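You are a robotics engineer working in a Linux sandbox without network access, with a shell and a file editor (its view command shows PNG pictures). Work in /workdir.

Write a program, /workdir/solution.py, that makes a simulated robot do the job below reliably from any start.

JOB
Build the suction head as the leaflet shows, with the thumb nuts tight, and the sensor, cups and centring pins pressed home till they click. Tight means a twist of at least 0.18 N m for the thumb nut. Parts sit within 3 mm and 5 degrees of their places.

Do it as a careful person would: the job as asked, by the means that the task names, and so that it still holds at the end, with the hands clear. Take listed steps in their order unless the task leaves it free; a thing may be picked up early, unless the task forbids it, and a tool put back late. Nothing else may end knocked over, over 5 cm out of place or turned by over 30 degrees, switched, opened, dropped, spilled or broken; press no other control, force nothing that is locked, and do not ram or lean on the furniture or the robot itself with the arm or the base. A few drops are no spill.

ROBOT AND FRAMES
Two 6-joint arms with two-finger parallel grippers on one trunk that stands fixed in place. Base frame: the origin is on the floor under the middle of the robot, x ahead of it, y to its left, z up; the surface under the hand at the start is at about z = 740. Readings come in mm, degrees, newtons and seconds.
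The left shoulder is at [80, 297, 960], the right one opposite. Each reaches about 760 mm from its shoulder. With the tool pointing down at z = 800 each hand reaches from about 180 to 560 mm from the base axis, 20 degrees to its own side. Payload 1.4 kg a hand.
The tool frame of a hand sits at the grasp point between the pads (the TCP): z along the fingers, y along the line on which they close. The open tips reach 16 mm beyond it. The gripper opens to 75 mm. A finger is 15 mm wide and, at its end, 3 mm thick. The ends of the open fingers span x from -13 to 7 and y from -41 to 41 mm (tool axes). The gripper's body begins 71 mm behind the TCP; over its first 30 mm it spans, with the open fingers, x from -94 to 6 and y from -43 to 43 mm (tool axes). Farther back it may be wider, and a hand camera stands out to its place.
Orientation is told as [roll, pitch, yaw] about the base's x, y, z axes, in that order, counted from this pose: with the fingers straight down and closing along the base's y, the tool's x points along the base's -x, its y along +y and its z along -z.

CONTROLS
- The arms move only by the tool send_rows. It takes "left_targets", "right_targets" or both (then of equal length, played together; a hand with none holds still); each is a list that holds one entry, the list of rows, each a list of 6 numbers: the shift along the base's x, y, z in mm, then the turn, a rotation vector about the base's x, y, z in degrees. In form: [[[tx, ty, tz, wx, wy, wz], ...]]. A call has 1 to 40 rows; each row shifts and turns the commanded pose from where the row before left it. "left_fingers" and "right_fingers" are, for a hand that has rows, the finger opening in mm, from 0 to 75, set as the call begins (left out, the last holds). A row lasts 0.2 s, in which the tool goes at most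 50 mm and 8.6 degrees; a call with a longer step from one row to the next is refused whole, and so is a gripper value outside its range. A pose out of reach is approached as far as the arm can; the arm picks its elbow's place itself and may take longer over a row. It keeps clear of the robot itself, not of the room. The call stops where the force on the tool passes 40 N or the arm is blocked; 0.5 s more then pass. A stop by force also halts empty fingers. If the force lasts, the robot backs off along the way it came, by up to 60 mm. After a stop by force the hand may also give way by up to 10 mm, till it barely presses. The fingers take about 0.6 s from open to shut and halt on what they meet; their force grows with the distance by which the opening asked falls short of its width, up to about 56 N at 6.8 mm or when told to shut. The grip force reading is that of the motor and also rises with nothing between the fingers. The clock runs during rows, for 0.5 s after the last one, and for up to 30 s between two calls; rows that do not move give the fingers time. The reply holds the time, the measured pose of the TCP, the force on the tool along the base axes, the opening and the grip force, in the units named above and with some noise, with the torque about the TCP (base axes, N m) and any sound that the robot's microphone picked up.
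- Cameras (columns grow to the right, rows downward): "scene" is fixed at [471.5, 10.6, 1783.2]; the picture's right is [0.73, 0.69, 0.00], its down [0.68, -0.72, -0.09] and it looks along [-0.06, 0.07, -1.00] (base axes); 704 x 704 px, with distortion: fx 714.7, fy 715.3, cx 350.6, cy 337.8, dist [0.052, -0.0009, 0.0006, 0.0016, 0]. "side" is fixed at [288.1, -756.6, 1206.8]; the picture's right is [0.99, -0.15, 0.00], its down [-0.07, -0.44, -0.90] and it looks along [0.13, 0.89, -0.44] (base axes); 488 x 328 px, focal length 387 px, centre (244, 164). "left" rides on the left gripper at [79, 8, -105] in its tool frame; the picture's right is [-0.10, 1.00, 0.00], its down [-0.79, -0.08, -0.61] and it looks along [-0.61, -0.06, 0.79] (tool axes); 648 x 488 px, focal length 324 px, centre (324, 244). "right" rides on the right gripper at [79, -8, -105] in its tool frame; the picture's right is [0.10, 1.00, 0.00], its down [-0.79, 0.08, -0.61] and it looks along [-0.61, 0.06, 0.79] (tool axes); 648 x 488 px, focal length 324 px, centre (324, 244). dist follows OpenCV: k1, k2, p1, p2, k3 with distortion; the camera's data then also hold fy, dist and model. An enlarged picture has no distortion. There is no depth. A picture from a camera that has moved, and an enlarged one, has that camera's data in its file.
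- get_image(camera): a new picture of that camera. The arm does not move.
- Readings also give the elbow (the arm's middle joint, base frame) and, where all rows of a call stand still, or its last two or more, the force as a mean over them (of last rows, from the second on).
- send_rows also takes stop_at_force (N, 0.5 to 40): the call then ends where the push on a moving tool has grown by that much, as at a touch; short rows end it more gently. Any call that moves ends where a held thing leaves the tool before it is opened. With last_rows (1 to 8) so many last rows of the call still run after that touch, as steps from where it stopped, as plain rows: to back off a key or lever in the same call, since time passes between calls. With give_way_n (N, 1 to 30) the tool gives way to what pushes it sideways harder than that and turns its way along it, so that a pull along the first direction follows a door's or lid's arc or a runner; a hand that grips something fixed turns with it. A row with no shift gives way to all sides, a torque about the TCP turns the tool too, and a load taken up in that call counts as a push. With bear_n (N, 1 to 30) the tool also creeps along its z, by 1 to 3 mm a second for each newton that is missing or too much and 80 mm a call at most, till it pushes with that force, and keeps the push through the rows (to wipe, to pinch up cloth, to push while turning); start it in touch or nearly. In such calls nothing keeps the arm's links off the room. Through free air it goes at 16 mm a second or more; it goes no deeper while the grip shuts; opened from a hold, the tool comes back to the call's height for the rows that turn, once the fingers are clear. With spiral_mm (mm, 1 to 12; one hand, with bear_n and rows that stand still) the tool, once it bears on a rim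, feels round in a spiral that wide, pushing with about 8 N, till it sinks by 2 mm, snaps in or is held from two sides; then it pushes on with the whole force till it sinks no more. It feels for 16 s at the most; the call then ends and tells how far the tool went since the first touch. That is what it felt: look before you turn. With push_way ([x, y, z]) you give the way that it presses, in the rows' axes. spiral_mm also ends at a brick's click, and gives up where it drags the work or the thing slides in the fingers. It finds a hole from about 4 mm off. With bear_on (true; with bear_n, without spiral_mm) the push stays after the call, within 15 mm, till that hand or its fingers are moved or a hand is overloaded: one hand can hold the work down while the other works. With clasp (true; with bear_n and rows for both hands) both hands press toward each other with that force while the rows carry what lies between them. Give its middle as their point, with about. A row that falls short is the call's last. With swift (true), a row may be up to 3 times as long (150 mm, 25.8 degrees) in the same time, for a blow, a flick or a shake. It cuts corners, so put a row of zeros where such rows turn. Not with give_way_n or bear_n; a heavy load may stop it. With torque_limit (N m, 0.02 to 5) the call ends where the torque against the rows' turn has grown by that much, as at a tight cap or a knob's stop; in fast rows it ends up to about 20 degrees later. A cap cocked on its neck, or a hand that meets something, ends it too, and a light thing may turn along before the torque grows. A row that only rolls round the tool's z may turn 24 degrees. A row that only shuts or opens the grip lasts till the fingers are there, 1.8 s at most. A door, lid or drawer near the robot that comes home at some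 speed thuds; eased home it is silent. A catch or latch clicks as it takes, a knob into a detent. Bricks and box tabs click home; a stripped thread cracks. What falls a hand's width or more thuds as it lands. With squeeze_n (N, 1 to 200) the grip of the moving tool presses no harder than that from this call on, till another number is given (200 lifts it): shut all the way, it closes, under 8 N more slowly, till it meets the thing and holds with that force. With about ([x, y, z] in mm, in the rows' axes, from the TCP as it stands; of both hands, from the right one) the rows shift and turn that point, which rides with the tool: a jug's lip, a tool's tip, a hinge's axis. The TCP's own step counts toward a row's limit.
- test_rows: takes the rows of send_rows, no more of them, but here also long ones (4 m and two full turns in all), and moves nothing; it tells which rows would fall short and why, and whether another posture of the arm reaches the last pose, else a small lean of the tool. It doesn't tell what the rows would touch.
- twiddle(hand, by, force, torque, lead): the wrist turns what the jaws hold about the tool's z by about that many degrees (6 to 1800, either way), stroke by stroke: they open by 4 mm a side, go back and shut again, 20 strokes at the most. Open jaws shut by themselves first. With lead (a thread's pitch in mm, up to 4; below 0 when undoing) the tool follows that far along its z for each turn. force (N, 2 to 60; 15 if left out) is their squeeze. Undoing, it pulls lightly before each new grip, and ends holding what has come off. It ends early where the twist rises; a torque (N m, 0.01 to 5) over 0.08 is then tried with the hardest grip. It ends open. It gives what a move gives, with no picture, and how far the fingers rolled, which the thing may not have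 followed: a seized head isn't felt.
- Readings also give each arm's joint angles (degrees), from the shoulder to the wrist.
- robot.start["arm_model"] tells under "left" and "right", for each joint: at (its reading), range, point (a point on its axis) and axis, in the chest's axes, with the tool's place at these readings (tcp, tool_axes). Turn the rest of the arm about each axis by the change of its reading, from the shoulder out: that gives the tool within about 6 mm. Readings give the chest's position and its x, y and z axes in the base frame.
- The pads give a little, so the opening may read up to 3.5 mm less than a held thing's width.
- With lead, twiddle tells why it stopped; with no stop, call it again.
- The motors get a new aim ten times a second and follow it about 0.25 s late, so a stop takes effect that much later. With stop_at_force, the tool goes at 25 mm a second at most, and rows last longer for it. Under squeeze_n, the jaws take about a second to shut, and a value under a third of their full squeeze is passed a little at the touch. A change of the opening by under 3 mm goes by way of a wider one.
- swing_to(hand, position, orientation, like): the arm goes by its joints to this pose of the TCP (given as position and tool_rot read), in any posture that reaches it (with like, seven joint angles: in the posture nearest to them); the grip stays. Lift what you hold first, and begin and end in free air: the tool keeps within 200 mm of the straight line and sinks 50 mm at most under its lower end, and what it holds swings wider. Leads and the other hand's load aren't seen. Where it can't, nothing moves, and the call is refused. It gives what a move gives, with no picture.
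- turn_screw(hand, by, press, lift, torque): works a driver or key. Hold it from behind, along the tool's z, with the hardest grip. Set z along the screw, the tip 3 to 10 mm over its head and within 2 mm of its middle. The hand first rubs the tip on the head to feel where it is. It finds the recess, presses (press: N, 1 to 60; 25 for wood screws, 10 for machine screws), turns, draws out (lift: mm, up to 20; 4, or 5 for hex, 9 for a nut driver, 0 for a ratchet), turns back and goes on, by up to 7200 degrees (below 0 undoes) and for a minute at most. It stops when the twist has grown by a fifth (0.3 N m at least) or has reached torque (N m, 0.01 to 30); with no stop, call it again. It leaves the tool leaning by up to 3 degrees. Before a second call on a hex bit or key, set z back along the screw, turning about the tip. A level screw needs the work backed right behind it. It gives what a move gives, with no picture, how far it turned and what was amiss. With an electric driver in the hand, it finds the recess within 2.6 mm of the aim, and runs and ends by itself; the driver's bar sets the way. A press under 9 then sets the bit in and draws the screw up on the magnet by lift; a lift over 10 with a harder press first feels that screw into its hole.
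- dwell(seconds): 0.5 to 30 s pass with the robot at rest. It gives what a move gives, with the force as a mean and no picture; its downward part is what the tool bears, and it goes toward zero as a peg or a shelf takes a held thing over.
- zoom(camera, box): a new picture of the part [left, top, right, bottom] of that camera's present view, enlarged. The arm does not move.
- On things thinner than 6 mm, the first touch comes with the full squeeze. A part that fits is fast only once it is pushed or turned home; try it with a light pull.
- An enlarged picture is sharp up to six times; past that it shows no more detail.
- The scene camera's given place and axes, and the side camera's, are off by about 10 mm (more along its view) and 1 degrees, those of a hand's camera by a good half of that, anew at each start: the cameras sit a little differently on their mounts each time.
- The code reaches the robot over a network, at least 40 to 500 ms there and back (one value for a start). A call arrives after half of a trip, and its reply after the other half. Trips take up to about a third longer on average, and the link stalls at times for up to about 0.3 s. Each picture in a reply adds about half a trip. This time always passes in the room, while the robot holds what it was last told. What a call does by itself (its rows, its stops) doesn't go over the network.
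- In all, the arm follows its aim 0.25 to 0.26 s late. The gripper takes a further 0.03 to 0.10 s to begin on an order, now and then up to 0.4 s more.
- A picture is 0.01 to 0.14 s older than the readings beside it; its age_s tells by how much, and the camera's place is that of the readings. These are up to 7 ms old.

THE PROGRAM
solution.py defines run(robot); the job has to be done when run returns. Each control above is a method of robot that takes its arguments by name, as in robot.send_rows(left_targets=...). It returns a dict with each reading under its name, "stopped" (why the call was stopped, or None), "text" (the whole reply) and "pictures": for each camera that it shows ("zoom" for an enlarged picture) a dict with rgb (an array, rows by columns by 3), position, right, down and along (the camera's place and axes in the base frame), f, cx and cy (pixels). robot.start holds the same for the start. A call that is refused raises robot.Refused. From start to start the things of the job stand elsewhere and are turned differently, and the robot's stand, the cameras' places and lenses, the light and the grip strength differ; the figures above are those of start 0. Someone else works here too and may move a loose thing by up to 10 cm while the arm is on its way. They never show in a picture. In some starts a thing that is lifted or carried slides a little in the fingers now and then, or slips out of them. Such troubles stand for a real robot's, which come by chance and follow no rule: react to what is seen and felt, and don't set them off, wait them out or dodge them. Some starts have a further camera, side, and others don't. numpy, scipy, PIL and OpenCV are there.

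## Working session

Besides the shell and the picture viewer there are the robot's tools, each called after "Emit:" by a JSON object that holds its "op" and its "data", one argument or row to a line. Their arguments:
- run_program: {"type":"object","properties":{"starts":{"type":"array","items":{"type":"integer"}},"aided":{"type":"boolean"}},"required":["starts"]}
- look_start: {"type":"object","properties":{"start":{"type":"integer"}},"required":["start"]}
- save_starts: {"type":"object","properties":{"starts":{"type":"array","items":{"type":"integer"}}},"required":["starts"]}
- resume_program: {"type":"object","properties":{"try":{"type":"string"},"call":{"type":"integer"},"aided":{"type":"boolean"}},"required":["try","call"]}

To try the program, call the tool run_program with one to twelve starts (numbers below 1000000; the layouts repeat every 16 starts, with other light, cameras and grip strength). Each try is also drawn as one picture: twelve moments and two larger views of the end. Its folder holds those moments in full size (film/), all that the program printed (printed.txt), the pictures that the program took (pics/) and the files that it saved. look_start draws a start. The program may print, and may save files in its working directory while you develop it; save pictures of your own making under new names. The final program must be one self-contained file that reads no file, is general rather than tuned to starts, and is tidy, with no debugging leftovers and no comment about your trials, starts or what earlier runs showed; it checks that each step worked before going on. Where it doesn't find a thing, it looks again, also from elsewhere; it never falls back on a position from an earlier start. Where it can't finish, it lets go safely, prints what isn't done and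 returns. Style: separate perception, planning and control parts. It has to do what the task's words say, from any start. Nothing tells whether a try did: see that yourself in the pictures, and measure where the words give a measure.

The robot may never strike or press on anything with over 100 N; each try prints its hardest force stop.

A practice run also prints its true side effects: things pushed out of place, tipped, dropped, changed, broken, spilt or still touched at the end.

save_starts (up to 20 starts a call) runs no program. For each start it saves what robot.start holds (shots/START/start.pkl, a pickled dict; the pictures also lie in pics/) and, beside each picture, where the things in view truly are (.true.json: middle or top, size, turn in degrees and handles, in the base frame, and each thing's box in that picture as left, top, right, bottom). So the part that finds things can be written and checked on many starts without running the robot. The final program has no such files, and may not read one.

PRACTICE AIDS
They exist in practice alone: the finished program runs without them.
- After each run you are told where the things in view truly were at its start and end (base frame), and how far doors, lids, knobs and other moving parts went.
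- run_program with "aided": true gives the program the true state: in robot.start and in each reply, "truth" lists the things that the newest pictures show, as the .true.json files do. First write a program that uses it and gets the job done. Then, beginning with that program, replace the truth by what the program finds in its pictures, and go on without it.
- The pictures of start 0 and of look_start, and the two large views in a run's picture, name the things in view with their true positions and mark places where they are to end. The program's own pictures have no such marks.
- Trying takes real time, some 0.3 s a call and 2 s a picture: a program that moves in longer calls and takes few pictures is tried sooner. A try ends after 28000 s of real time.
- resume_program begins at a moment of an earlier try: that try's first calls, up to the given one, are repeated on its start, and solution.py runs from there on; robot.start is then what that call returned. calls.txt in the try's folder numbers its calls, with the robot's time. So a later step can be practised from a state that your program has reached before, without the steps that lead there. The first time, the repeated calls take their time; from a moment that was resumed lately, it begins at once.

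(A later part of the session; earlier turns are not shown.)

```bash
cd /workdir && cat src/i_survey.py src/l_route.py
```

```text
# ======================================================================================
# Perception: the survey of the table
# ======================================================================================

class Overview(View):
    """Pictures of the table from one place, joined into one that looks straight down.

    Its maps of colours and areas have a cell for every second pixel.
    """

    AREA, GRAIN = np.array([[790.0, 580], [150, -540]]), 0.6

    def __init__(self, pictures):
        place = np.array(pictures[0]["position"], float)
        cy, cx = (self.AREA[0] - place[:2]) / self.GRAIN
        lens = dict(f=(place[2] - TABLE) / self.GRAIN, cx=cx, cy=cy,
                    position=place, right=-Y, down=-X, along=-Z)
        super().__init__(dict(lens, rgb=self._join(pictures, View(dict(lens, rgb=np.zeros((1, 1, 3)))))))
        small = self.tone[::2, ::2]
        middle = small[len(small) // 6:-len(small) // 6:4, 100:-100:4].reshape(-1, 3)
        middle = middle[middle.any(1)]
        greenness = 2 * middle[:, 1] - middle[:, 0] - middle[:, 2]
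        balance = (115, 136, 118) / np.median(middle[greenness > np.median(greenness)], axis=0)
        self.traits = np.ascontiguousarray(traits(small * np.float32(balance)))
        self.green = self.tint([GREEN])
        self.table, self.foreign = self._table_and_foreign()

    def _join(self, pictures, whole):
        rows, columns = ((self.AREA[0] - self.AREA[1]) / self.GRAIN).astype(int)
        joined, filled = np.zeros((rows, columns, 3), np.uint8), np.zeros((rows, columns), np.float32)
        for tile in map(View, pictures):
            H = whole.lens() @ whole.told[:3, :3].T @ tile.told[:3, :3] @ np.linalg.inv(tile.lens())
            ramps = [np.minimum(np.arange(n), np.arange(n)[::-1]).clip(0, 40) for n in tile.size[::-1]]
            weight = cv2.warpPerspective(np.outer(*ramps).astype(np.float32), H, (columns, rows))
            part = cv2.warpPerspective(tile.rgb, H, (columns, rows), flags=cv2.INTER_CUBIC)
            joined = cv2.blendLinear(joined, part, filled, weight)
            filled += weight
        return joined

    def _table_and_foreign(self):
        """The table top, and the large pale things that stand at its rim, such as the leaflet."""
        _, labels, stats, _ = cv2.connectedComponentsWithStats(cv2.erode(self.green, disc(4)))
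        sizes = stats[1:, cv2.CC_STAT_AREA]
        green = np.uint8(np.isin(labels, 1 + np.flatnonzero(sizes > 0.2 * sizes.max())))
        table = cv2.fillConvexPoly(0 * green, cv2.convexHull(cv2.findNonZero(green)), 1)
        table &= self.traits[..., 2] > 0.5
        table = cv2.morphologyEx(table, cv2.MORPH_CLOSE, disc(12))
        rim = table > cv2.erode(table, disc(4), borderValue=0)
        pale, foreign = cv2.morphologyEx(self.tint([PALE]) * table, cv2.MORPH_CLOSE, disc(3)), 0 * table
        for outline in cv2.findContours(pale, cv2.RETR_EXTERNAL, cv2.CHAIN_APPROX_NONE)[0]:
            if rim[outline[:, 0, 1], outline[:, 0, 0]].sum() > 60:
                cv2.fillConvexPoly(foreign, cv2.convexHull(outline), 1)
        return table > cv2.dilate(foreign, disc(2)), foreign

    def tint(self, tints):
        """A map of where one of these colours shows."""
        return np.max([cv2.inRange(self.traits, *np.array(tint, float).T) for tint in tints], axis=0)

    def plain(self, corners):
        """The part within some corners that has the same colour as its surroundings there."""
        hull = cv2.convexHull((self.project(corners) / 2).round().astype(np.int32))
        area = cv2.fillConvexPoly(0 * self.green, hull, 1) > 0
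        levels = np.dstack([128 + 100 * self.traits[..., :2], 40 * np.log(self.traits[..., 2] + 8)])
        levels = levels.clip(0, 255).astype(np.uint8)
        usual = np.where(area[..., None], levels, np.median(levels[area], 0).astype(np.uint8))
        return area & (cv2.absdiff(levels, cv2.medianBlur(usual, 45)) < (8, 8, 5)).all(2)

    def places(self, kind, tint, count):
        """Where the footprint of a kind covers a colour best: (ray, yaw), the best first."""
        shrink = int(kind.shape.radius ** 0.5 / 2.2) if kind.period else 1
        small = cv2.resize(tint, None, fx=1 / shrink, fy=1 / shrink, interpolation=cv2.INTER_AREA)
        half = np.ptp(kind.shape.corners, axis=0)[:2] / 2 / (2 * shrink * self.GRAIN)
        span = int(np.linalg.norm(half)) + 4
        cells = np.mgrid[-span:span + 1, -span:span + 1].transpose(1, 2, 0)
        best, yaws = np.zeros((2,) + small.shape, np.float32)
        for yaw in np.arange(0, 180, max(4.0, 120 / half[0])) if kind.period else (0,):
            beyond = (np.abs(cells @ turn(yaw * Z)[:2, :2]) - half).max(2)
            inside, rim = beyond < 0, (beyond > 1) & (beyond < 3)
            match = cv2.filter2D(small, cv2.CV_32F, np.float32(inside / inside.sum() - 0.3 * rim / rim.sum()))
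            yaws[match > best], best = yaw, np.maximum(match, best)
        for _ in range(count):
            _, most, _, (u, v) = cv2.minMaxLoc(best)
            if most > 30:
                yield self.ray(2 * shrink * np.array([u, v]) + shrink - 1), float(yaws[v, u])
            cv2.circle(best, (u, v), int(1.6 * half.min()), 0, -1)


class Finder:
    """Finds loose things in an overview whose camera has a known pose."""

    LEAST, SURE, PLAIN = 0.75, 1.05, 1.35

    def __init__(self, world, view, camera):
        self.world, self.view, self.camera = world, view, camera
        self.area = view.table & (view.green == 0)

    def leave_out_decks(self):
        """From now on, overlooks the bare parts of the trays and the frame."""
        for thing in self.world.things:
            if thing.kind.deck:
                slab = np.array(thing.kind.deck) * list(itertools.product(SIDES, SIDES, (0, 1)))
                self.area &= ~self.view.plain(apply(inverse(self.camera) @ self.world.pose(thing), slab))

    def find(self, kind):
        """Adds as many things of a kind as are missing, if they show."""
        world, view = self.world, self.view
        wanted = kind.count - sum(thing.kind is kind for thing in world.things)
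        tint = view.tint(kind.tints) * self.area
        tray, holders = HOLDERS.get(kind, (None, ()))
        found = [self._judge(kind, world.pose(thing) @ pose([*place, TRAY_TOP]), tint, 0.2)
                 for thing in world.things for place in holders if thing.kind is tray and wanted]
        for ray, yaw in view.places(kind, tint, 2 * wanted + (0 if kind.period else 8)):
            sure = np.array([apply(T, kind.shape.middle) for score, _, T in found
                             if score - world.distrust(kind, T) > self.SURE]).reshape(-1, 3)
            apart = np.linalg.norm(sure[:, None] - sure, axis=2) + np.tri(len(sure)) * 99 > 20
            if apart.all(0).sum() >= wanted + bool(kind.deck):
                break
            found.append(self._recognise(kind, ray, yaw, tint))
        for score, _, T in sorted(found, key=lambda each: world.distrust(kind, each[2]) - each[0]):
            if score > self.LEAST and wanted and not world.clashes(kind, T):
                world.things.append(Thing(kind, T, spread_of([1.5, 1.5, 2.5], 5)))
                world.things[-1].score = score  # DEV
                wanted -= 1

    def _recognise(self, kind, ray, yaw, tint):
        """The best score and pose of a kind near a ray. It is first tried upright."""
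        view, camera, back, floor = self.view, self.camera, inverse(self.camera), self.world.floor
        flips = range(0, kind.period or 1, 180)
        guesses = [back @ resting(kind, turn((yaw + flip) * Z) @ tilt, camera, ray, floor)
                   for tilt in kind.tilts for flip in flips]
        rolls = np.arange(-2, 3) * math.degrees(5 / kind.shape.radius) if kind.period else (0,)
        trials = [([guess], rolls, 1) for guess in guesses[:len(flips)]]
        trials.append((guesses[len(flips):], rolls, 3) if kind.period
                      else (*any_attitude(kind, apply(guesses[0], kind.shape.middle)), 4))
        best, reach = (0.0, 0.0, np.eye(4)), np.clip(0.6 * kind.shape.radius, 10, 24) / view.GRAIN
        for k, (guesses, rolls, count) in enumerate(trials):
            if k == len(flips) and best[0] > self.PLAIN:
                break
            for T in itertools.islice(search(view, kind.shape, guesses, (), reach, 2, rolls, tint), count):
                T = resting(kind, settled(camera @ T), camera, apply(T, kind.shape.middle), floor)
                if not self.world.clashes(kind, T):
                    best = max(best, self._judge(kind, T, tint), key=lambda each: each[1])
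        return best

    def _judge(self, kind, T, tint, bonus=0.0):
        """Fits a kind from a pose. Gives how surely one is there, the merit of this pose, and it."""
        world, view, back = self.world, self.view, inverse(self.camera)
        screens = [Placed(thing.kind.shape, back @ world.pose(thing)) for thing in world.things
                   if np.linalg.norm(world.pose(thing)[:2, 3] - T[:2, 3])
                   < thing.kind.shape.radius + kind.shape.radius + 50]
        doubt = spread_of([4, 4, 1], [0.2, 0.2, 3]) if kind.deck else \
            spread_of([3, 3, 2], [2, 2, 8] if T[2, 2] > 0.999 and not kind.period else 8)
        sighting = fit([view], kind.shape, back @ T, turned(doubt, back), screens, 7)
        if sighting.count < 20:
            return 0.0, 0.0, T
        T, support = self.camera @ sighting.T, sighting.support
        if kind.deck:
            posts = Shape(*kind.shape.pieces[1:])
            support = fit([view], posts, sighting.T, spread_of(0.5, 0.1), screens, 3, rounds=1).support
        match = Pattern(view, kind.shape, sighting.T, screens, 5).tint_match(tint, 0, 2, 0)
        rest = match.item() + world.likelihood(kind, T) + view.cap_bonus(kind, sighting.T) + bonus
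        return support + rest, (support if kind.deck else 0.4 * support + sighting.evidence) + rest, T


class Survey:
    """Finds the frame, all things that lie about, and the free part of the table."""

    def __init__(self, world):
        self.world, self.camera = world, None

    def overview(self):
        """Takes enlarged pictures of the table with the scene camera."""
        scene = View(self.world.body.robot.start["pictures"]["scene"])
        area = np.mgrid[170:740:15, -500:550:15].reshape(2, -1).T
        pixels = scene.project(apply(inverse(scene.told), np.c_[area, np.full(len(area), TABLE)]))
        size, pictures = (scene.size * 0.36).astype(int), []
        for corner in itertools.product(*np.linspace(0, scene.size - size, 3).astype(int).T):
            if ((pixels > corner) & (pixels < corner + size)).all(1).any():
                part = [int(v) for v in (*corner, *(corner + size))]
                pictures.append(self.world.body.call("zoom", camera="scene", box=part)["pictures"]["zoom"])
        return Overview(pictures)

    def find_frame(self, view):
        """Tells whether the frame was found. The first sight of it also tells where the camera is."""
        world, first = self.world, self.camera is None
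        camera = view.told if first else self.camera
        back = inverse(camera)
        doubt = spread_of([8, 8, 25], [1.5, 1.5, 2]) if first else spread_of([5, 5, 0.3], [0.1, 0.1, 2])
        assembly = world.assembly()
        starts = [] if first else [back @ world.calibration.frame()]
        tint = view.tint([PALE] + [RED, BLUE, NAVY] * (len(assembly.pieces) > 1)) * (view.table & (view.green == 0))
        for (ray, yaw), flip in itertools.product(view.places(FRAME, tint, 2), (0, 180)):
            guess = back @ resting(FRAME, turn((yaw + flip) * Z), camera, ray, None)
            starts += itertools.islice(search(view, FRAME.shape, [guess], (), 50, 4, (-3, 0, 3)), 1)
        rough = sorted((fit([view], FRAME.shape, T, turned(doubt, back), reach=14) for T in starts),
                       key=lambda sighting: -sighting.support)
        best = max((fit([view], assembly, each.T, turned(doubt, back), reach=5) for each in rough[:3]),
                   key=lambda sighting: sighting.support, default=None)
        print('  scene frame', best and round(best.support, 2))  # DEV
        if best is None or best.support < 0.5:
            return False
        T = camera @ best.T
        flat = pose([*T[:2, 3], TABLE], turn(heading(T[:3, 0]) * Z))
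        if first:
            self.camera = flat @ inverse(best.T)
        world.calibration.frame_seen_at(flat, first)
        return True

    def find_loose_things(self, view):
        """Forgets all that lay on the table, and finds it anew."""
        world, finder = self.world, Finder(self.world, view, self.camera)
        world.things = [thing for thing in world.things if thing.carrier != "table"]
        cells = view.project(apply(inverse(self.camera), Terrain.places()))
        world.table_top = (view.sample(np.uint8(view.table), cells / 2) > 0) & view.holds(cells)
        foreign = view.sample(view.foreign, cells / 2)
        world.ground = TABLE + np.minimum(4 * cv2.distanceTransform(foreign, cv2.DIST_L2, 3), 270)
        for (x, y), top in PLATFORM:
            world.ground[(np.abs(Terrain.places()[..., :2] - (x[0], y[0])) < (x[1], y[1])).all(2)] = top
        for kind in (SENSOR_TRAY, PIN_TRAY):
            finder.find(kind)
        finder.leave_out_decks()
        for kind in (RAIL, BLOCK, SENSOR, PIN, CUP, NUT, SLEEVE):
            finder.find(kind)

    def find_from_hand(self, eye, kinds):
        """Looks for missing things of these kinds with a hand's camera."""
        picture, camera = self.world.body.call("get_image", camera=eye.hand)["pictures"][eye.hand], eye.camera()
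        view = Overview([dict(picture, **dict(zip(("right", "down", "along", "position"), camera[:3].T)))])
        finder = Finder(self.world, view, view.told)
        finder.leave_out_decks()
        for kind in kinds:
            finder.find(kind)
# ======================================================================================
# Planning: the route of each part from where it lies to its seat
# ======================================================================================

class Leg:
    """One move on a part's route: a hand goes to a pose and there does an action.

    The actions are "take", "seat", "set down" and "hand over"; the last goes on with the leg `then`.
    cost counts the rest of the route too.
    """

    def __init__(self, cost, action=None, hand=None, tool=None, opening=None, width=None, slant=0, then=None):
        self.cost, self.action, self.hand, self.tool = cost, action, hand, tool
        self.opening, self.width, self.slant, self.then = opening, width, slant, then


def cheapest(legs):
    return min([Leg(np.inf), *legs], key=lambda leg: leg.cost)


class Route:
    """The ways for one part to one seat, directly or with a change of grip."""

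    DETOUR = 2.5

    def __init__(self, planner, part, seat):
        self.planner, self.world, self.part, self.seat = planner, planner.world, part, seat
        self.grips, self.terrain = GRIPS[part.kind], Terrain(planner.world, [part])
        self.seating = {hand: planner.at_seat(hand, seat, self.grips, self.terrain).costs + self.grips.costs
                        for hand in HANDS}
        self.least_detour = self.DETOUR + min(costs.min() for costs in self.seating.values())
        self._rests = None

    def first_leg(self, hand_at=None):
        """How to take the part. hand_at is (hand, tool) if a hand is already near it."""
        best, detours = Leg(np.inf), []
        for slant in sorted({side * slant for slant in self.grips.slants for side in SIDES}, key=abs):
            for hand in HANDS if best.cost > self.least_detour - self.DETOUR + 0.06 * abs(slant) else ():
                option = self.planner.at_part(hand, self.part, self.terrain, slant, hand_at)
                for k in np.flatnonzero(np.isfinite(option.costs)):
                    take = "take", hand, option.tools[k], option.openings[k], self.grips.widths[k], slant
                    best = cheapest([best, Leg(option.costs[k] + self.seating[hand][k], *take)])
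                    detours.append((Leg(option.costs[k] + self.grips.costs[k], *take), k))
        onward = {}
        for leg, k in sorted(detours, key=lambda each: each[0].cost):
            if leg.cost + self.least_detour + 0.5 >= best.cost or len(onward) > (12 if best.hand else 60):
                break
            if (leg.hand, k) not in onward:
                onward[leg.hand, k] = self._detour(leg.hand, self.grips.tools[k], leg.width).cost
            leg.cost += onward[leg.hand, k]
            best = cheapest([best, leg])
        return best

    def next_leg(self, hand, width):
        """How to go on with the part as the hand now holds it."""
        grip = inverse(self.part.local)
        option = self.planner.at_seat(hand, self.seat, Grips(self.part.kind, [(grip, width, 0)]), self.terrain, 5)
        direct = Leg(option.costs[0], "seat", hand, option.tools[0], option.openings[0], width)
        return direct if direct.cost < self.least_detour + 1 else cheapest([direct, self._detour(hand, grip, width)])

    def _detour(self, hand, grip, width):
        rest = self._set_down(hand, grip, width)
        return rest if rest.cost < self.least_detour + 1.5 else cheapest([rest, self._hand_over(hand, grip, width)])

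    def _set_down(self, hand, grip, width):
        """Stands the part on the table at a spot from which it goes to its seat directly."""
        kind, legs = self.part.kind, []
        if self._rests is None:
            self._rests = [(spot, min((self.planner.at_spot(each, spot, self.grips, self.terrain).costs
                                       + self.seating[each]).min() for each in HANDS))
                           for spot in (free_spots(self.world, self.terrain, kind) if kind not in HOLDERS else ())]
        for spot, onward in sorted(self._rests, key=lambda rest: rest[1]):
            if self.DETOUR + onward < cheapest(legs).cost:
                option = self.planner.at_spot(hand, spot, Grips(kind, [(grip, width, 0)]), self.terrain)
                legs.append(Leg(self.DETOUR + option.costs[0] + onward, "set down", hand, option.tools[0],
                                option.openings[0], width))
        return cheapest(legs)

    def _hand_over(self, hand, grip, width):
        """Holds the part out to the other hand, which then takes it to its seat directly."""
        taker, legs, checks = other_hand(hand), [], 0
        giver_shape = Shape(HAND_BODY, fingers_at(width))
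        meetings, strains = meeting_poses(self.planner, hand)
        takes = inverse(grip) @ self.part.kind.turns(30) @ self.grips.tools[:, None]
        costs = self.DETOUR + 0.5 + self.seating[taker][:, None] + 0.8 * (1 + takes[..., 2, 2])
        costs[takes[..., 2, 2] > 0.2] = np.inf
        for k, spin in zip(*np.unravel_index(np.argsort(costs, axis=None), costs.shape)):
            if costs[k, spin] + 0.5 >= cheapest(legs).cost or checks > 150:
                break
            checks, take, opening = checks + 1, takes[k, spin], self.grips.widths[k] + 2 * Planner.WIDE_GAP
            shut = apply(take, hand_points(self.grips.widths[k])[0])
            if giver_shape.distance(shut).min() < 3:
                continue
            fingers, body = (np.vstack([apply(take, points - back * Z) for back in (0, 20)])
                             for points in hand_points(opening))
            if giver_shape.distance(fingers).min() < 3 or giver_shape.distance(body).min() < 20:
                continue
            both = strains + np.maximum(*[self.planner.strain(taker, meetings @ take @ pose(-back * Z))
                                          for back in (0, 60)])
            then = Leg(0, "take", taker, take, opening, self.grips.widths[k])
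            legs.append(Leg(costs[k, spin] + both.min(), "hand over", hand, meetings[both.argmin()],
                            width + 2 * Planner.WIDE_GAP, width, then=then))
        return cheapest(legs)


def meeting_poses(planner, hand):
    """Poses in which a hand can hold a part out to the other one, and their strains."""
    inward = planner.calibration.links[hand].mirror
    yaws, leans, rolls = np.mgrid[0:91:15, 15:106:15, -180:180:20].reshape(3, -1)
    R = turns_about(2, inward * yaws) @ turns_about(1, -leans) @ turns_about(2, rolls) @ TOOL_DOWN
    tools = np.vstack([poses(np.array([x, 0, 990.0]), R) for x in (380, 480)])
    strains = np.maximum(planner.strain(hand, tools), planner.strain(hand, tools @ pose(-50 * Z)))
    return tools[np.isfinite(strains)], strains[np.isfinite(strains)]


def free_spots(world, terrain, kind, count=6):
    """Poses in which a part can stand on the bare table, far from other things and from each other."""
    bare = np.uint8(world.table_top & (terrain.heights < TABLE + 1))
    room = (cv2.distanceTransform(bare, cv2.DIST_L2, 3) * Terrain.CELL).ravel()
    x, y, yaw = np.mgrid[230:620:20, -440:441:20, 0:180:30 if kind.period else 180].reshape(3, -1)
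    spots = poses(np.c_[x, y, TABLE + 0 * x], turns_about(2, yaw))
    outline = kind.shape.skin(12.0)
    around = room[Terrain.cells(outline @ spots[:, :3, :3].transpose(0, 2, 1) + spots[:, None, :3, 3])].min(1)
    merit = np.where(around > 14, around.clip(0, 45) - 0.06 * np.abs(y) - 0.06 * np.abs(x - 380), -np.inf)
    for _ in range(count * (1 + bool(kind.period))):
        best = merit.argmax()
        if np.isfinite(merit[best]):
            yield spots[best]
        merit[(np.hypot(x - x[best], y - y[best]) < 110) & (np.abs(wrap(yaw - yaw[best], 180)) < 45)] = -np.inf


def lay_down_leg(planner, hand, width):
    """How a hand can put its load on the bare table, lying as low as it can, without a plan for it."""
    world, part = planner.world, planner.world.load(hand)
    terrain, middle = Terrain(world), apply(part.local, part.kind.shape.middle)
    points = np.vstack([apply(part.local, part.kind.shape.corners), hand_points(width)[0] + 2 * Z])
    yaws, leans = np.mgrid[-180:180:15, -45:61:15].reshape(2, -1)
    R = turns_about(2, yaws) @ turns_about(1, -leans) @ TOOL_DOWN
    heights, legs = (R[:, 2] @ (middle - points).T).max(1), []
    for spot in free_spots(world, terrain, part.kind):
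        tools = poses(spot[:3, 3] + np.outer(heights + 1, Z) - R @ middle, R)
        costs, openings = (each[0] for each in planner.weigh(hand, tools[None], np.array([width]), terrain))
        if part.kind.period:
            costs += np.abs(wrap(np.degrees(np.arctan2(*(R @ part.local[:3, 0]).T[1::-1])) - heading(spot[:, 0]), 180)) / 15
        best = np.argmin(costs + 0.2 * heights)
        legs.append(Leg(costs[best] + 0.2 * heights[best], "set down", hand, tools[best], openings[best], width))
    return cheapest(legs)


def regrip_leg(planner, part, hand_at=None, hands=HANDS):
    """How to take hold of a part that is on its seat."""
    grips, terrain, legs = GRIPS[part.kind], Terrain(planner.world, [part]), []
    for hand in hands:
        option = planner.at_part(hand, part, terrain, hand_at=hand_at)
        k = np.argmin(option.costs + grips.costs)
        legs.append(Leg(option.costs[k] + grips.costs[k], "take", hand, option.tools[k], option.openings[k],
                        grips.widths[k]))
    return cheapest(legs)


def next_route(planner, seats):
    """The route to begin with, and its first leg; None if no part is there or can be reached.

    Parts are shared out among the seats, and the hardest pair goes first, since each part that
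    is mounted is in the way of later ones. A part that is hemmed in by its like waits for them.
    """
    world = planner.world
    parts = [thing for thing in world.things
             if thing.carrier == "table" and any(thing.kind is seat.kind for seat in seats)]
    terrain, costs = Terrain(world, parts), np.full((len(seats), len(parts)), 999.0)
    taking = [np.array([planner.at_part(hand, part, terrain).costs for hand in HANDS]) for part in parts]
    for i, seat in enumerate(seats):
        grips = GRIPS[seat.kind]
        seating = np.array([planner.at_seat(hand, seat, grips, terrain).costs for hand in HANDS]) + grips.costs
        for j, part in enumerate(parts):
            if part.kind is seat.kind:
                costs[i, j] = min(99, (taking[j] + np.minimum(seating, Route.DETOUR + 1 + seating.min())).min())
    found = []
    for i, j in sorted(zip(*linear_sum_assignment(costs)), key=lambda pair: -costs[pair]):
        if costs[i, j] < 999:
            route = Route(planner, parts[j], seats[i])
            now = min(planner.at_part(hand, parts[j], route.terrain).costs.min() for hand in HANDS)
            hindrance = min(now, 99) - min(taking[j].min(), 99)
            leg = route.first_leg() if hindrance < 0.4 else None
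            if leg and leg.hand:
                return route, leg
            found += [] if leg else [(hindrance, route)]
    for _, route in sorted(found, key=lambda each: each[0]):
        leg = route.first_leg()
        if leg.hand:
            return route, leg
    return None, None
```

```bash
cd /workdir && cat src/k_plan.py
```

```text
# ======================================================================================
# Planning: the seats and the grips
# ======================================================================================

class Seat:
    """The place of one part on the frame or on a rail.

    mouth is the height at which the part's underside meets its mate, and points are where on that
    underside it does so. A part with a snap is pressed till it clicks; then it is fast, as is a
    nut that is tight. pushes counts how often the part that is on the seat was pushed home.
    """

    def __init__(self, kind, base, place, mouth, points=((0, 0, 0),), snap=False):
        self.kind, self.base, self.snap = kind, base, snap
        self.local, self.depth, self.points = pose(place), mouth - place[2], np.array(points, float)
        self.part, self.fast, self.pushes, self.done = None, False, 0, False


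def leaflet_steps(frame):
    """The seats in the leaflet's order; those of one step may be filled in any order."""
    rail_foot = PLATE_TOP + 45
    rails = [Seat(RAIL, frame, (0, 55 * s, rail_foot), STUD_TOP, [(-100, 0, 0), (100, 0, 0)]) for s in SIDES]
    yield [Seat(BLOCK, frame, (*BLOCK_PLACE, PLATE_TOP), DOWEL_TOP, [(-19, 0, 0), (19, 0, 0)]),
           Seat(SENSOR, frame, (*COLLAR, PLATE_TOP), SOCKET_TOP, snap=True)]
    yield [Seat(SLEEVE, frame, (*place, PLATE_TOP), STUD_TOP) for place in STUDS]
    yield rails
    yield [Seat(NUT, frame, (*place, rail_foot + BAR_TOP), STUD_TOP) for place in STUDS]
    yield [Seat(CUP, rail.part, (x, 0, BARB_FOOT), BARB_TOP, snap=True) for rail in rails for x in BARBS]
    yield [Seat(PIN, frame, (*place, PLATE_TOP), SOCKET_TOP, snap=True) for place in BUSHINGS]


def alike(kind, T, near):
    """Of the poses in which a part looks as at T, the one that is turned least from another pose."""
    axes = [0, 2] if kind.period else [2]
    T = max(T @ kind.turns(360), key=lambda each: (each[:3, axes] * near[:3, axes]).sum())
    return T if kind.period else pose(T[:3, 3], turn_between(near[:3, 2], T[:3, 2]) @ near[:3, :3])


def leaning(yaw, lean):
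    """The tool's rotation when it faces that way and its fingers lean forward by so much."""
    return turn(yaw * Z) @ turn(-lean * Y) @ TOOL_DOWN


def slanted(degrees):
    """The turn of a tool about the middle of its pads that lifts one finger."""
    return nudged(np.eye(4), np.r_[0, 0, 0, degrees * X], 9 * Z)


def pinches(width, section, heights, leans=range(-180, 180, 15), yaw=0, depths=(6, 12), cost=0.0):
    """Grips across an upright section (low, high) of a part: the tool's pose, the width and the cost."""
    line = np.outer(np.arange(*section, 0.5), Z)
    for height, lean, depth in itertools.product(heights, leans, depths):
        tool = pose(height * Z, leaning(yaw, lean)) @ pose((1, 0, -depth))
        x, _, z = apply(inverse(tool), line).T
        touch = 0.5 * ((z > -10) & (z < FINGERTIP) & (x < 6.3) & (x > -6.1 - 0.85 * (FINGERTIP - z))).sum()
        if touch > 6:
            yield tool, width, cost + 0.05 * max(0, 14 - touch) + 0.02 * (depth - 6) + (wrap(lean, 180) / 120) ** 2


def hexagon_pinches(leans):
    """Grips on the flats of a rail's hexagons, with the lowest corner of the pads at their foot."""
    for x, yaw, lean in itertools.product(BARBS, (30, 90, 150), leans):
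        R = leaning(yaw, lean)
        corner = np.array([6.3 * np.sign(lean), 0, FINGERTIP])
        aside = 2 * np.sign(lean) * unit(R[:, 0] * (1, 1, 0))
        yield (pose((BAR_TOP + 1) * Z + x * X + aside - R @ corner, R), 13.0,
               (lean / 120) ** 2 + 0.3 * (yaw != 90) + 1.5 * (x != 0))


class Grips:
    """Ways to hold a kind: the tool's poses in its frame, the widths, and what speaks against each.

    slants are the angles by which the fingers may come down askew, to set the part straight as they shut.
    """

    def __init__(self, kind, *lists, slants=(0, 12)):
        self.kind, self.slants = kind, slants
        self.tools, self.widths, self.costs = (np.array(each) for each in zip(*itertools.chain(*lists)))

    def clear_of_palm(self):
        skin = self.kind.shape.skin(10.0)
        clear = [HAND_BODY.distance(apply(inverse(tool), skin)).min() > 6 for tool in self.tools]
        self.tools, self.widths, self.costs = self.tools[clear], self.widths[clear], self.costs[clear]
        return self


HAND_BODY = Shape(*PALM.pieces, *CAMERA.pieces, *WRIST.pieces)
GRIPS = {grips.kind: grips.clear_of_palm() for grips in (
    Grips(SENSOR, pinches(12, (2, 80), (15, 42, 66))),
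    Grips(PIN, pinches(15, (21, 95), (32, 58, 84))),
    Grips(SLEEVE, pinches(18, (1, 44), (22, 35), range(-90, 91, 15)), slants=(0, 12, 24)),
    Grips(NUT, pinches(25, (4.7, 16.7), (11, 14), depths=(9, 13))),
    Grips(CUP, pinches(24, (12, 28), (17, 22), depths=(8, 13)), slants=(0, 12, 24)),
    Grips(BLOCK, pinches(36, (0, 30), (15, 22), depths=(6,)),
          pinches(56, (0, 30), (15, 22), yaw=90, depths=(6,), cost=0.3)),
    Grips(RAIL, hexagon_pinches((-30, -15, 0, 8, 15, 22, 30, 36, 42, 48)),
          pinches(28, (0, 16), (10,), range(-30, 46, 15), depths=(10,), cost=0.3)))}
FINGER_POINTS = [Shape(*finger.pieces[:2]).skin(6.0) for finger in FINGERS]
BODY_POINTS = np.vstack([WRIST.skin(30.0)] + [shape.skin(16.0) for shape in (
    PALM, CAMERA, *[Shape(finger.pieces[2]) for finger in FINGERS])])


def hand_points(opening):
    """Points on the fingers and on the rest of a hand, in its tool frame."""
    fingers = np.vstack([points + side * opening / 2 * Y for points, side in zip(FINGER_POINTS, SIDES)])
    knuckles = [(x, side * (opening / 2 + 24), z) for side in SIDES
                for x, z in ((7, -46), (-15, -46), (-40, -46), (-64, -46), (-80, -50), (-95, -54))]
    return fingers, np.vstack([BODY_POINTS, knuckles])


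def other_hand(hand):
    return HANDS[1 - HANDS.index(hand)]


# ======================================================================================
# Planning: poses of the tools, and the ways between them
# ======================================================================================

PARKED, ASIDE = np.array([[-75.0, 0, 105, 70, 90, 0], [-12, 14, 102, 54, 90, 0]])


class Option:
    """For each grip, the best pose of one tool at some place, its cost and the fingers' opening there."""

    def __init__(self, tools, costs, openings):
        best = np.arange(len(costs)), costs.argmin(1)
        self.tools, self.costs, self.openings = tools[best], costs[best], openings[best]


class Planner:
    """Weighs poses of the tools and finds clear ways between them."""

    WIDE_GAP, NARROW_GAP, CLEARANCE = 7.0, 3.5, 14.0

    def __init__(self, world):
        self.world, self.calibration = world, world.calibration
        self.failures = []

    def avoid(self, hand, tool):
        """Notes that something went wrong with the tool at this pose."""
        self.failures.append((hand, tool))

    def strain(self, hand, tools):
        """How awkward these poses are for the arm; infinite where it can't take them."""
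        q = self.calibration.joints(hand, tools)
        slack = self.calibration.links[hand].slack(q)
        strain = (0.6 * ((15 - slack).clip(0) / 12) ** 2 + ((62 - q[..., 2]).clip(0) / 20) ** 2
                  + ((np.abs(q[..., 4] - 90) - 30).clip(0) / 50) ** 2 + 0.2 * (q[..., 5] / 118) ** 2)
        for other, tool in self.failures:
            apart = np.linalg.norm(tools[..., :3, 3] - tool[:3, 3], axis=-1) / 30
            askew = np.linalg.norm(tools[..., :3, :3] - tool[:3, :3], axis=(-1, -2)) / 0.6
            strain += (other == hand) * 1.2 * np.exp(-apart ** 2 - askew ** 2)
        return np.where(slack > 2.5, strain, np.inf)

    @staticmethod
    def crowding(terrain, tools, widths):
        """How near a hand at these poses comes to other things, and the best opening for each."""
        costs, openings = np.full(len(tools), np.inf), np.minimum(widths + 2 * Planner.WIDE_GAP, WIDE_OPEN)
        for width, (gap, extra) in itertools.product(np.unique(widths),
                                                     ((Planner.WIDE_GAP, 0), (Planner.NARROW_GAP, 0.4))):
            these = np.flatnonzero((widths == width) & (costs > extra))
            if len(these):
                fingers, body = (terrain.gaps(tools[these], points) for points in hand_points(width + 2 * gap))
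                cost = (extra + 0.5 * (1.5 - fingers[0]).clip(0) + 0.2 * (1.5 - fingers[1]).clip(0, 10)
                        + 0.05 * (1.5 - fingers[2]).clip(0, 10) + 0.015 * (1.5 - fingers[3]).clip(0, 10)
                        + 0.3 * (6 - body[2]).clip(0, 12) + 0.04 * (12 - body[3]).clip(0, 15)
                        + 0.01 * (16 - body[4]).clip(0, 20))
                better = (fingers[0] > -2) & (body[1] > 1) & (cost < costs[these])
                costs[these[better]], openings[these[better]] = cost[better], width + 2 * gap
        return costs, openings

    def weigh(self, hand, tools, widths, terrain, rise=0.0):
        """The costs and openings of tool poses, given by grip, from which the tool must rise so far."""
        costs, openings = np.full(tools.shape[:2], np.inf), widths[:, None] + np.zeros(tools.shape[:2])
        fair = (tools[..., 2, 2] < -0.2) & (np.abs(tools[..., 2, 1]) < 0.55)
        costs[fair] = self.strain(hand, tools[fair]) + 2 * tools[fair][:, 2, 1] ** 2
        if rise:
            costs[fair] = np.maximum(costs[fair], self.strain(hand, pose(rise * Z) @ tools[fair]))
        fair = np.isfinite(costs)
        crowding, openings[fair] = self.crowding(terrain, tools[fair], openings[fair])
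        costs[fair] += crowding
        return costs, openings

    def at_spot(self, hand, spot, grips, terrain):
        """How a hand can hold a part that stands at this pose."""
        tools = spot @ grips.kind.turns(15) @ grips.tools[:, None]
        return Option(tools, *self.weigh(hand, tools, grips.widths, terrain))

    def at_part(self, hand, part, terrain, slant=0, hand_at=None):
        """How a hand can take a part. hand_at is a hand and a tool pose to keep near to, if any."""
        T, grips = self.world.pose(part), GRIPS[part.kind]
        if not part.kind.period:
            T = T @ pose(R=turn(heading(T[2, :2]) * Z))
        socketed = part.kind in HOLDERS and T[2, 2] > 0.9
        tools = T @ part.kind.turns(15) @ grips.tools[:, None] @ slanted(slant)
        costs, openings = self.weigh(hand, tools, grips.widths + abs(slant) // 6, terrain, 25.0 * socketed)
        costs += abs(slant) * (1 if socketed else 0.04)
        if hand_at:
            askew = np.linalg.norm(tools[..., :3, :3] - hand_at[1][:3, :3], axis=(-1, -2))
            costs += 0.4 * askew.clip(0, 1.5) if hand == hand_at[0] else 1.0
        return Option(tools, costs, openings)

    def at_seat(self, hand, seat, grips, terrain, step=15):
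        """How a hand can set a part on a seat. With a nut it must have room to turn clockwise."""
        tools = self.world.pose(seat.base) @ seat.local @ seat.kind.turns(step) @ grips.tools[:, None]
        costs, openings = self.weigh(hand, tools, grips.widths, terrain, seat.depth + 15)
        if seat.kind is NUT:
            ahead = np.array([np.roll(costs, k, 1) for k in range(180 // step)])
            costs = np.maximum(ahead[:1 + 60 // step].max(0), 0.6 * ahead.clip(0, 3).mean(0))
        return Option(tools, costs, openings)

    def room_to_turn(self, hand, axis, nut):
        """How far a hand that holds a nut can turn clockwise about an upright axis."""
        angles = np.arange(0, 211, 5)
        tools = np.array([nudged(self.world.carrier_pose(hand), np.r_[0, 0, 0, -degrees * Z], axis) for degrees in angles])
        costs = self.weigh(hand, tools[None], np.array([25.0]), Terrain(self.world, [nut]), 15)[0][0]
        return angles[max(np.argmin(np.r_[costs < max(3, costs[0] + 1), False]) - 1, 0)]

    def stroke(self, hand, nut, drop):
        """The best way to turn a nut that is to go so much lower: its cost, the tool's first pose and the angle."""
        step, grips = 10, Grips(NUT, pinches(25, (4.7, 16.7), (13,), range(-10, 61, 10), depths=(9,)))
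        T = pose(self.world.pose(nut)[:3, 3])
        tools, terrain = T @ NUT.turns(step) @ grips.tools[:, None], Terrain(self.world, [nut])
        costs = np.maximum(*[self.weigh(hand, pose(-down * Z) @ tools, grips.widths, terrain)[0] for down in (0, drop)])
        worst = np.maximum.accumulate([np.roll(costs, k, 1) for k in range(220 // step)])[3:]
        angles = step * np.arange(3, 3 + len(worst))
        costs = 0.4 * (worst + grips.costs[:, None]) - np.log(angles / 220)[:, None, None]
        length, grip, first = np.unravel_index(costs.argmin(), costs.shape)
        return costs.min(), tools[grip, first], angles[length]

    def viewpoint(self, hand, point, height, askew=0.0):
        """A tool pose about so high over a point from which the camera sees it; None if there is none.

        The tool is turned from the arm's line by about askew.
        """
        facing = heading(point - self.calibration.links[hand].shoulder)
        yaws, leans = np.mgrid[-105:106:15, -15:61:15].reshape(2, -1)
        tools = np.array([pose(point, leaning(facing + yaw, lean))
                          @ pose((0.1 * height, 0, -height / math.cos(math.radians(lean))))
                          for yaw, lean in zip(yaws, leans)])
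        costs = self.weigh(hand, tools[None], np.array([WIDE_OPEN - 14]), Terrain(self.world))[0][0]
        costs += ((yaws - askew) / 50) ** 2 + (leans / 60) ** 2
        return tools[costs.argmin()] if np.isfinite(costs.min()) else None

    def above(self, hand, q, height):
        """The joints with the tool so much higher. If it can't rise straight, the whole arm swings up."""
        links, tool = self.calibration.links[hand], self.calibration.tool(hand, q)
        for part in (1, 0.75, 0.5, 0.25, 0):
            raised = self.calibration.joints(hand, shifted(tool, part * height * Z)) if part else q.copy()
            if not part or (links.slack(raised) > 2 and raised[2] > min(40, q[2] - 3)):
                raised[1] -= math.degrees((1 - part) * height / np.linalg.norm((tool[:3, 3] - links.shoulder)[:2]))
                return raised

    def path(self, hand, start, goal, opening):
        """Joint sets that lead up from start, over all things, and down to goal."""
        terrain, load = Terrain(self.world), self.world.load(hand)
        points = np.vstack([*hand_points(opening)] + ([apply(load.local, load.kind.shape.skin(8.0))] if load else []))

        def clearest(ways):
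            gaps = []
            for way in ways:
                gaps.append(terrain.gaps(self.calibration.tool(hand, np.atleast_2d(way)), points)[-1].min())
                if gaps[-1] > self.CLEARANCE:
                    return way
            return ways[int(np.argmax(np.array(gaps) - 0.5 * np.arange(len(gaps))))]

        first, last = (clearest([self.above(hand, q, height) for height in (0, 15, 30, 50, 75, 100, 130)])
                       for q in (start, goal))
        share = np.linspace(0, 1, int(np.abs(last - first).max() / 1.5) + 6)[:, None]
        arch = np.sqrt(np.sin(math.pi * share).clip(0)) * np.eye(6)[1]
        cruise = clearest([first + share * (last - first) - lift * arch for lift in (0, 2, 4, 7, 11, 16, 22)])
        return np.vstack([self.line(hand, start, first), cruise[1:], self.line(hand, last, goal)])

    def line(self, hand, start, goal):
        """Joint sets of a straight move of the tool, as far as the arm can make one."""
        A, B = self.calibration.tool(hand, np.array([start, goal]))
        step = step_between(A, B)
        count = int(max(np.linalg.norm(step[:3]) / 5, np.linalg.norm(step[3:]) / 2)) + 1
        way = self.calibration.joints(hand, np.array([nudged(A, step * (k + 1) / count) for k in range(count)]))
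        return way if self.calibration.links[hand].slack(way).min() > 0 else np.linspace(start, goal, count + 1)[1:]
```

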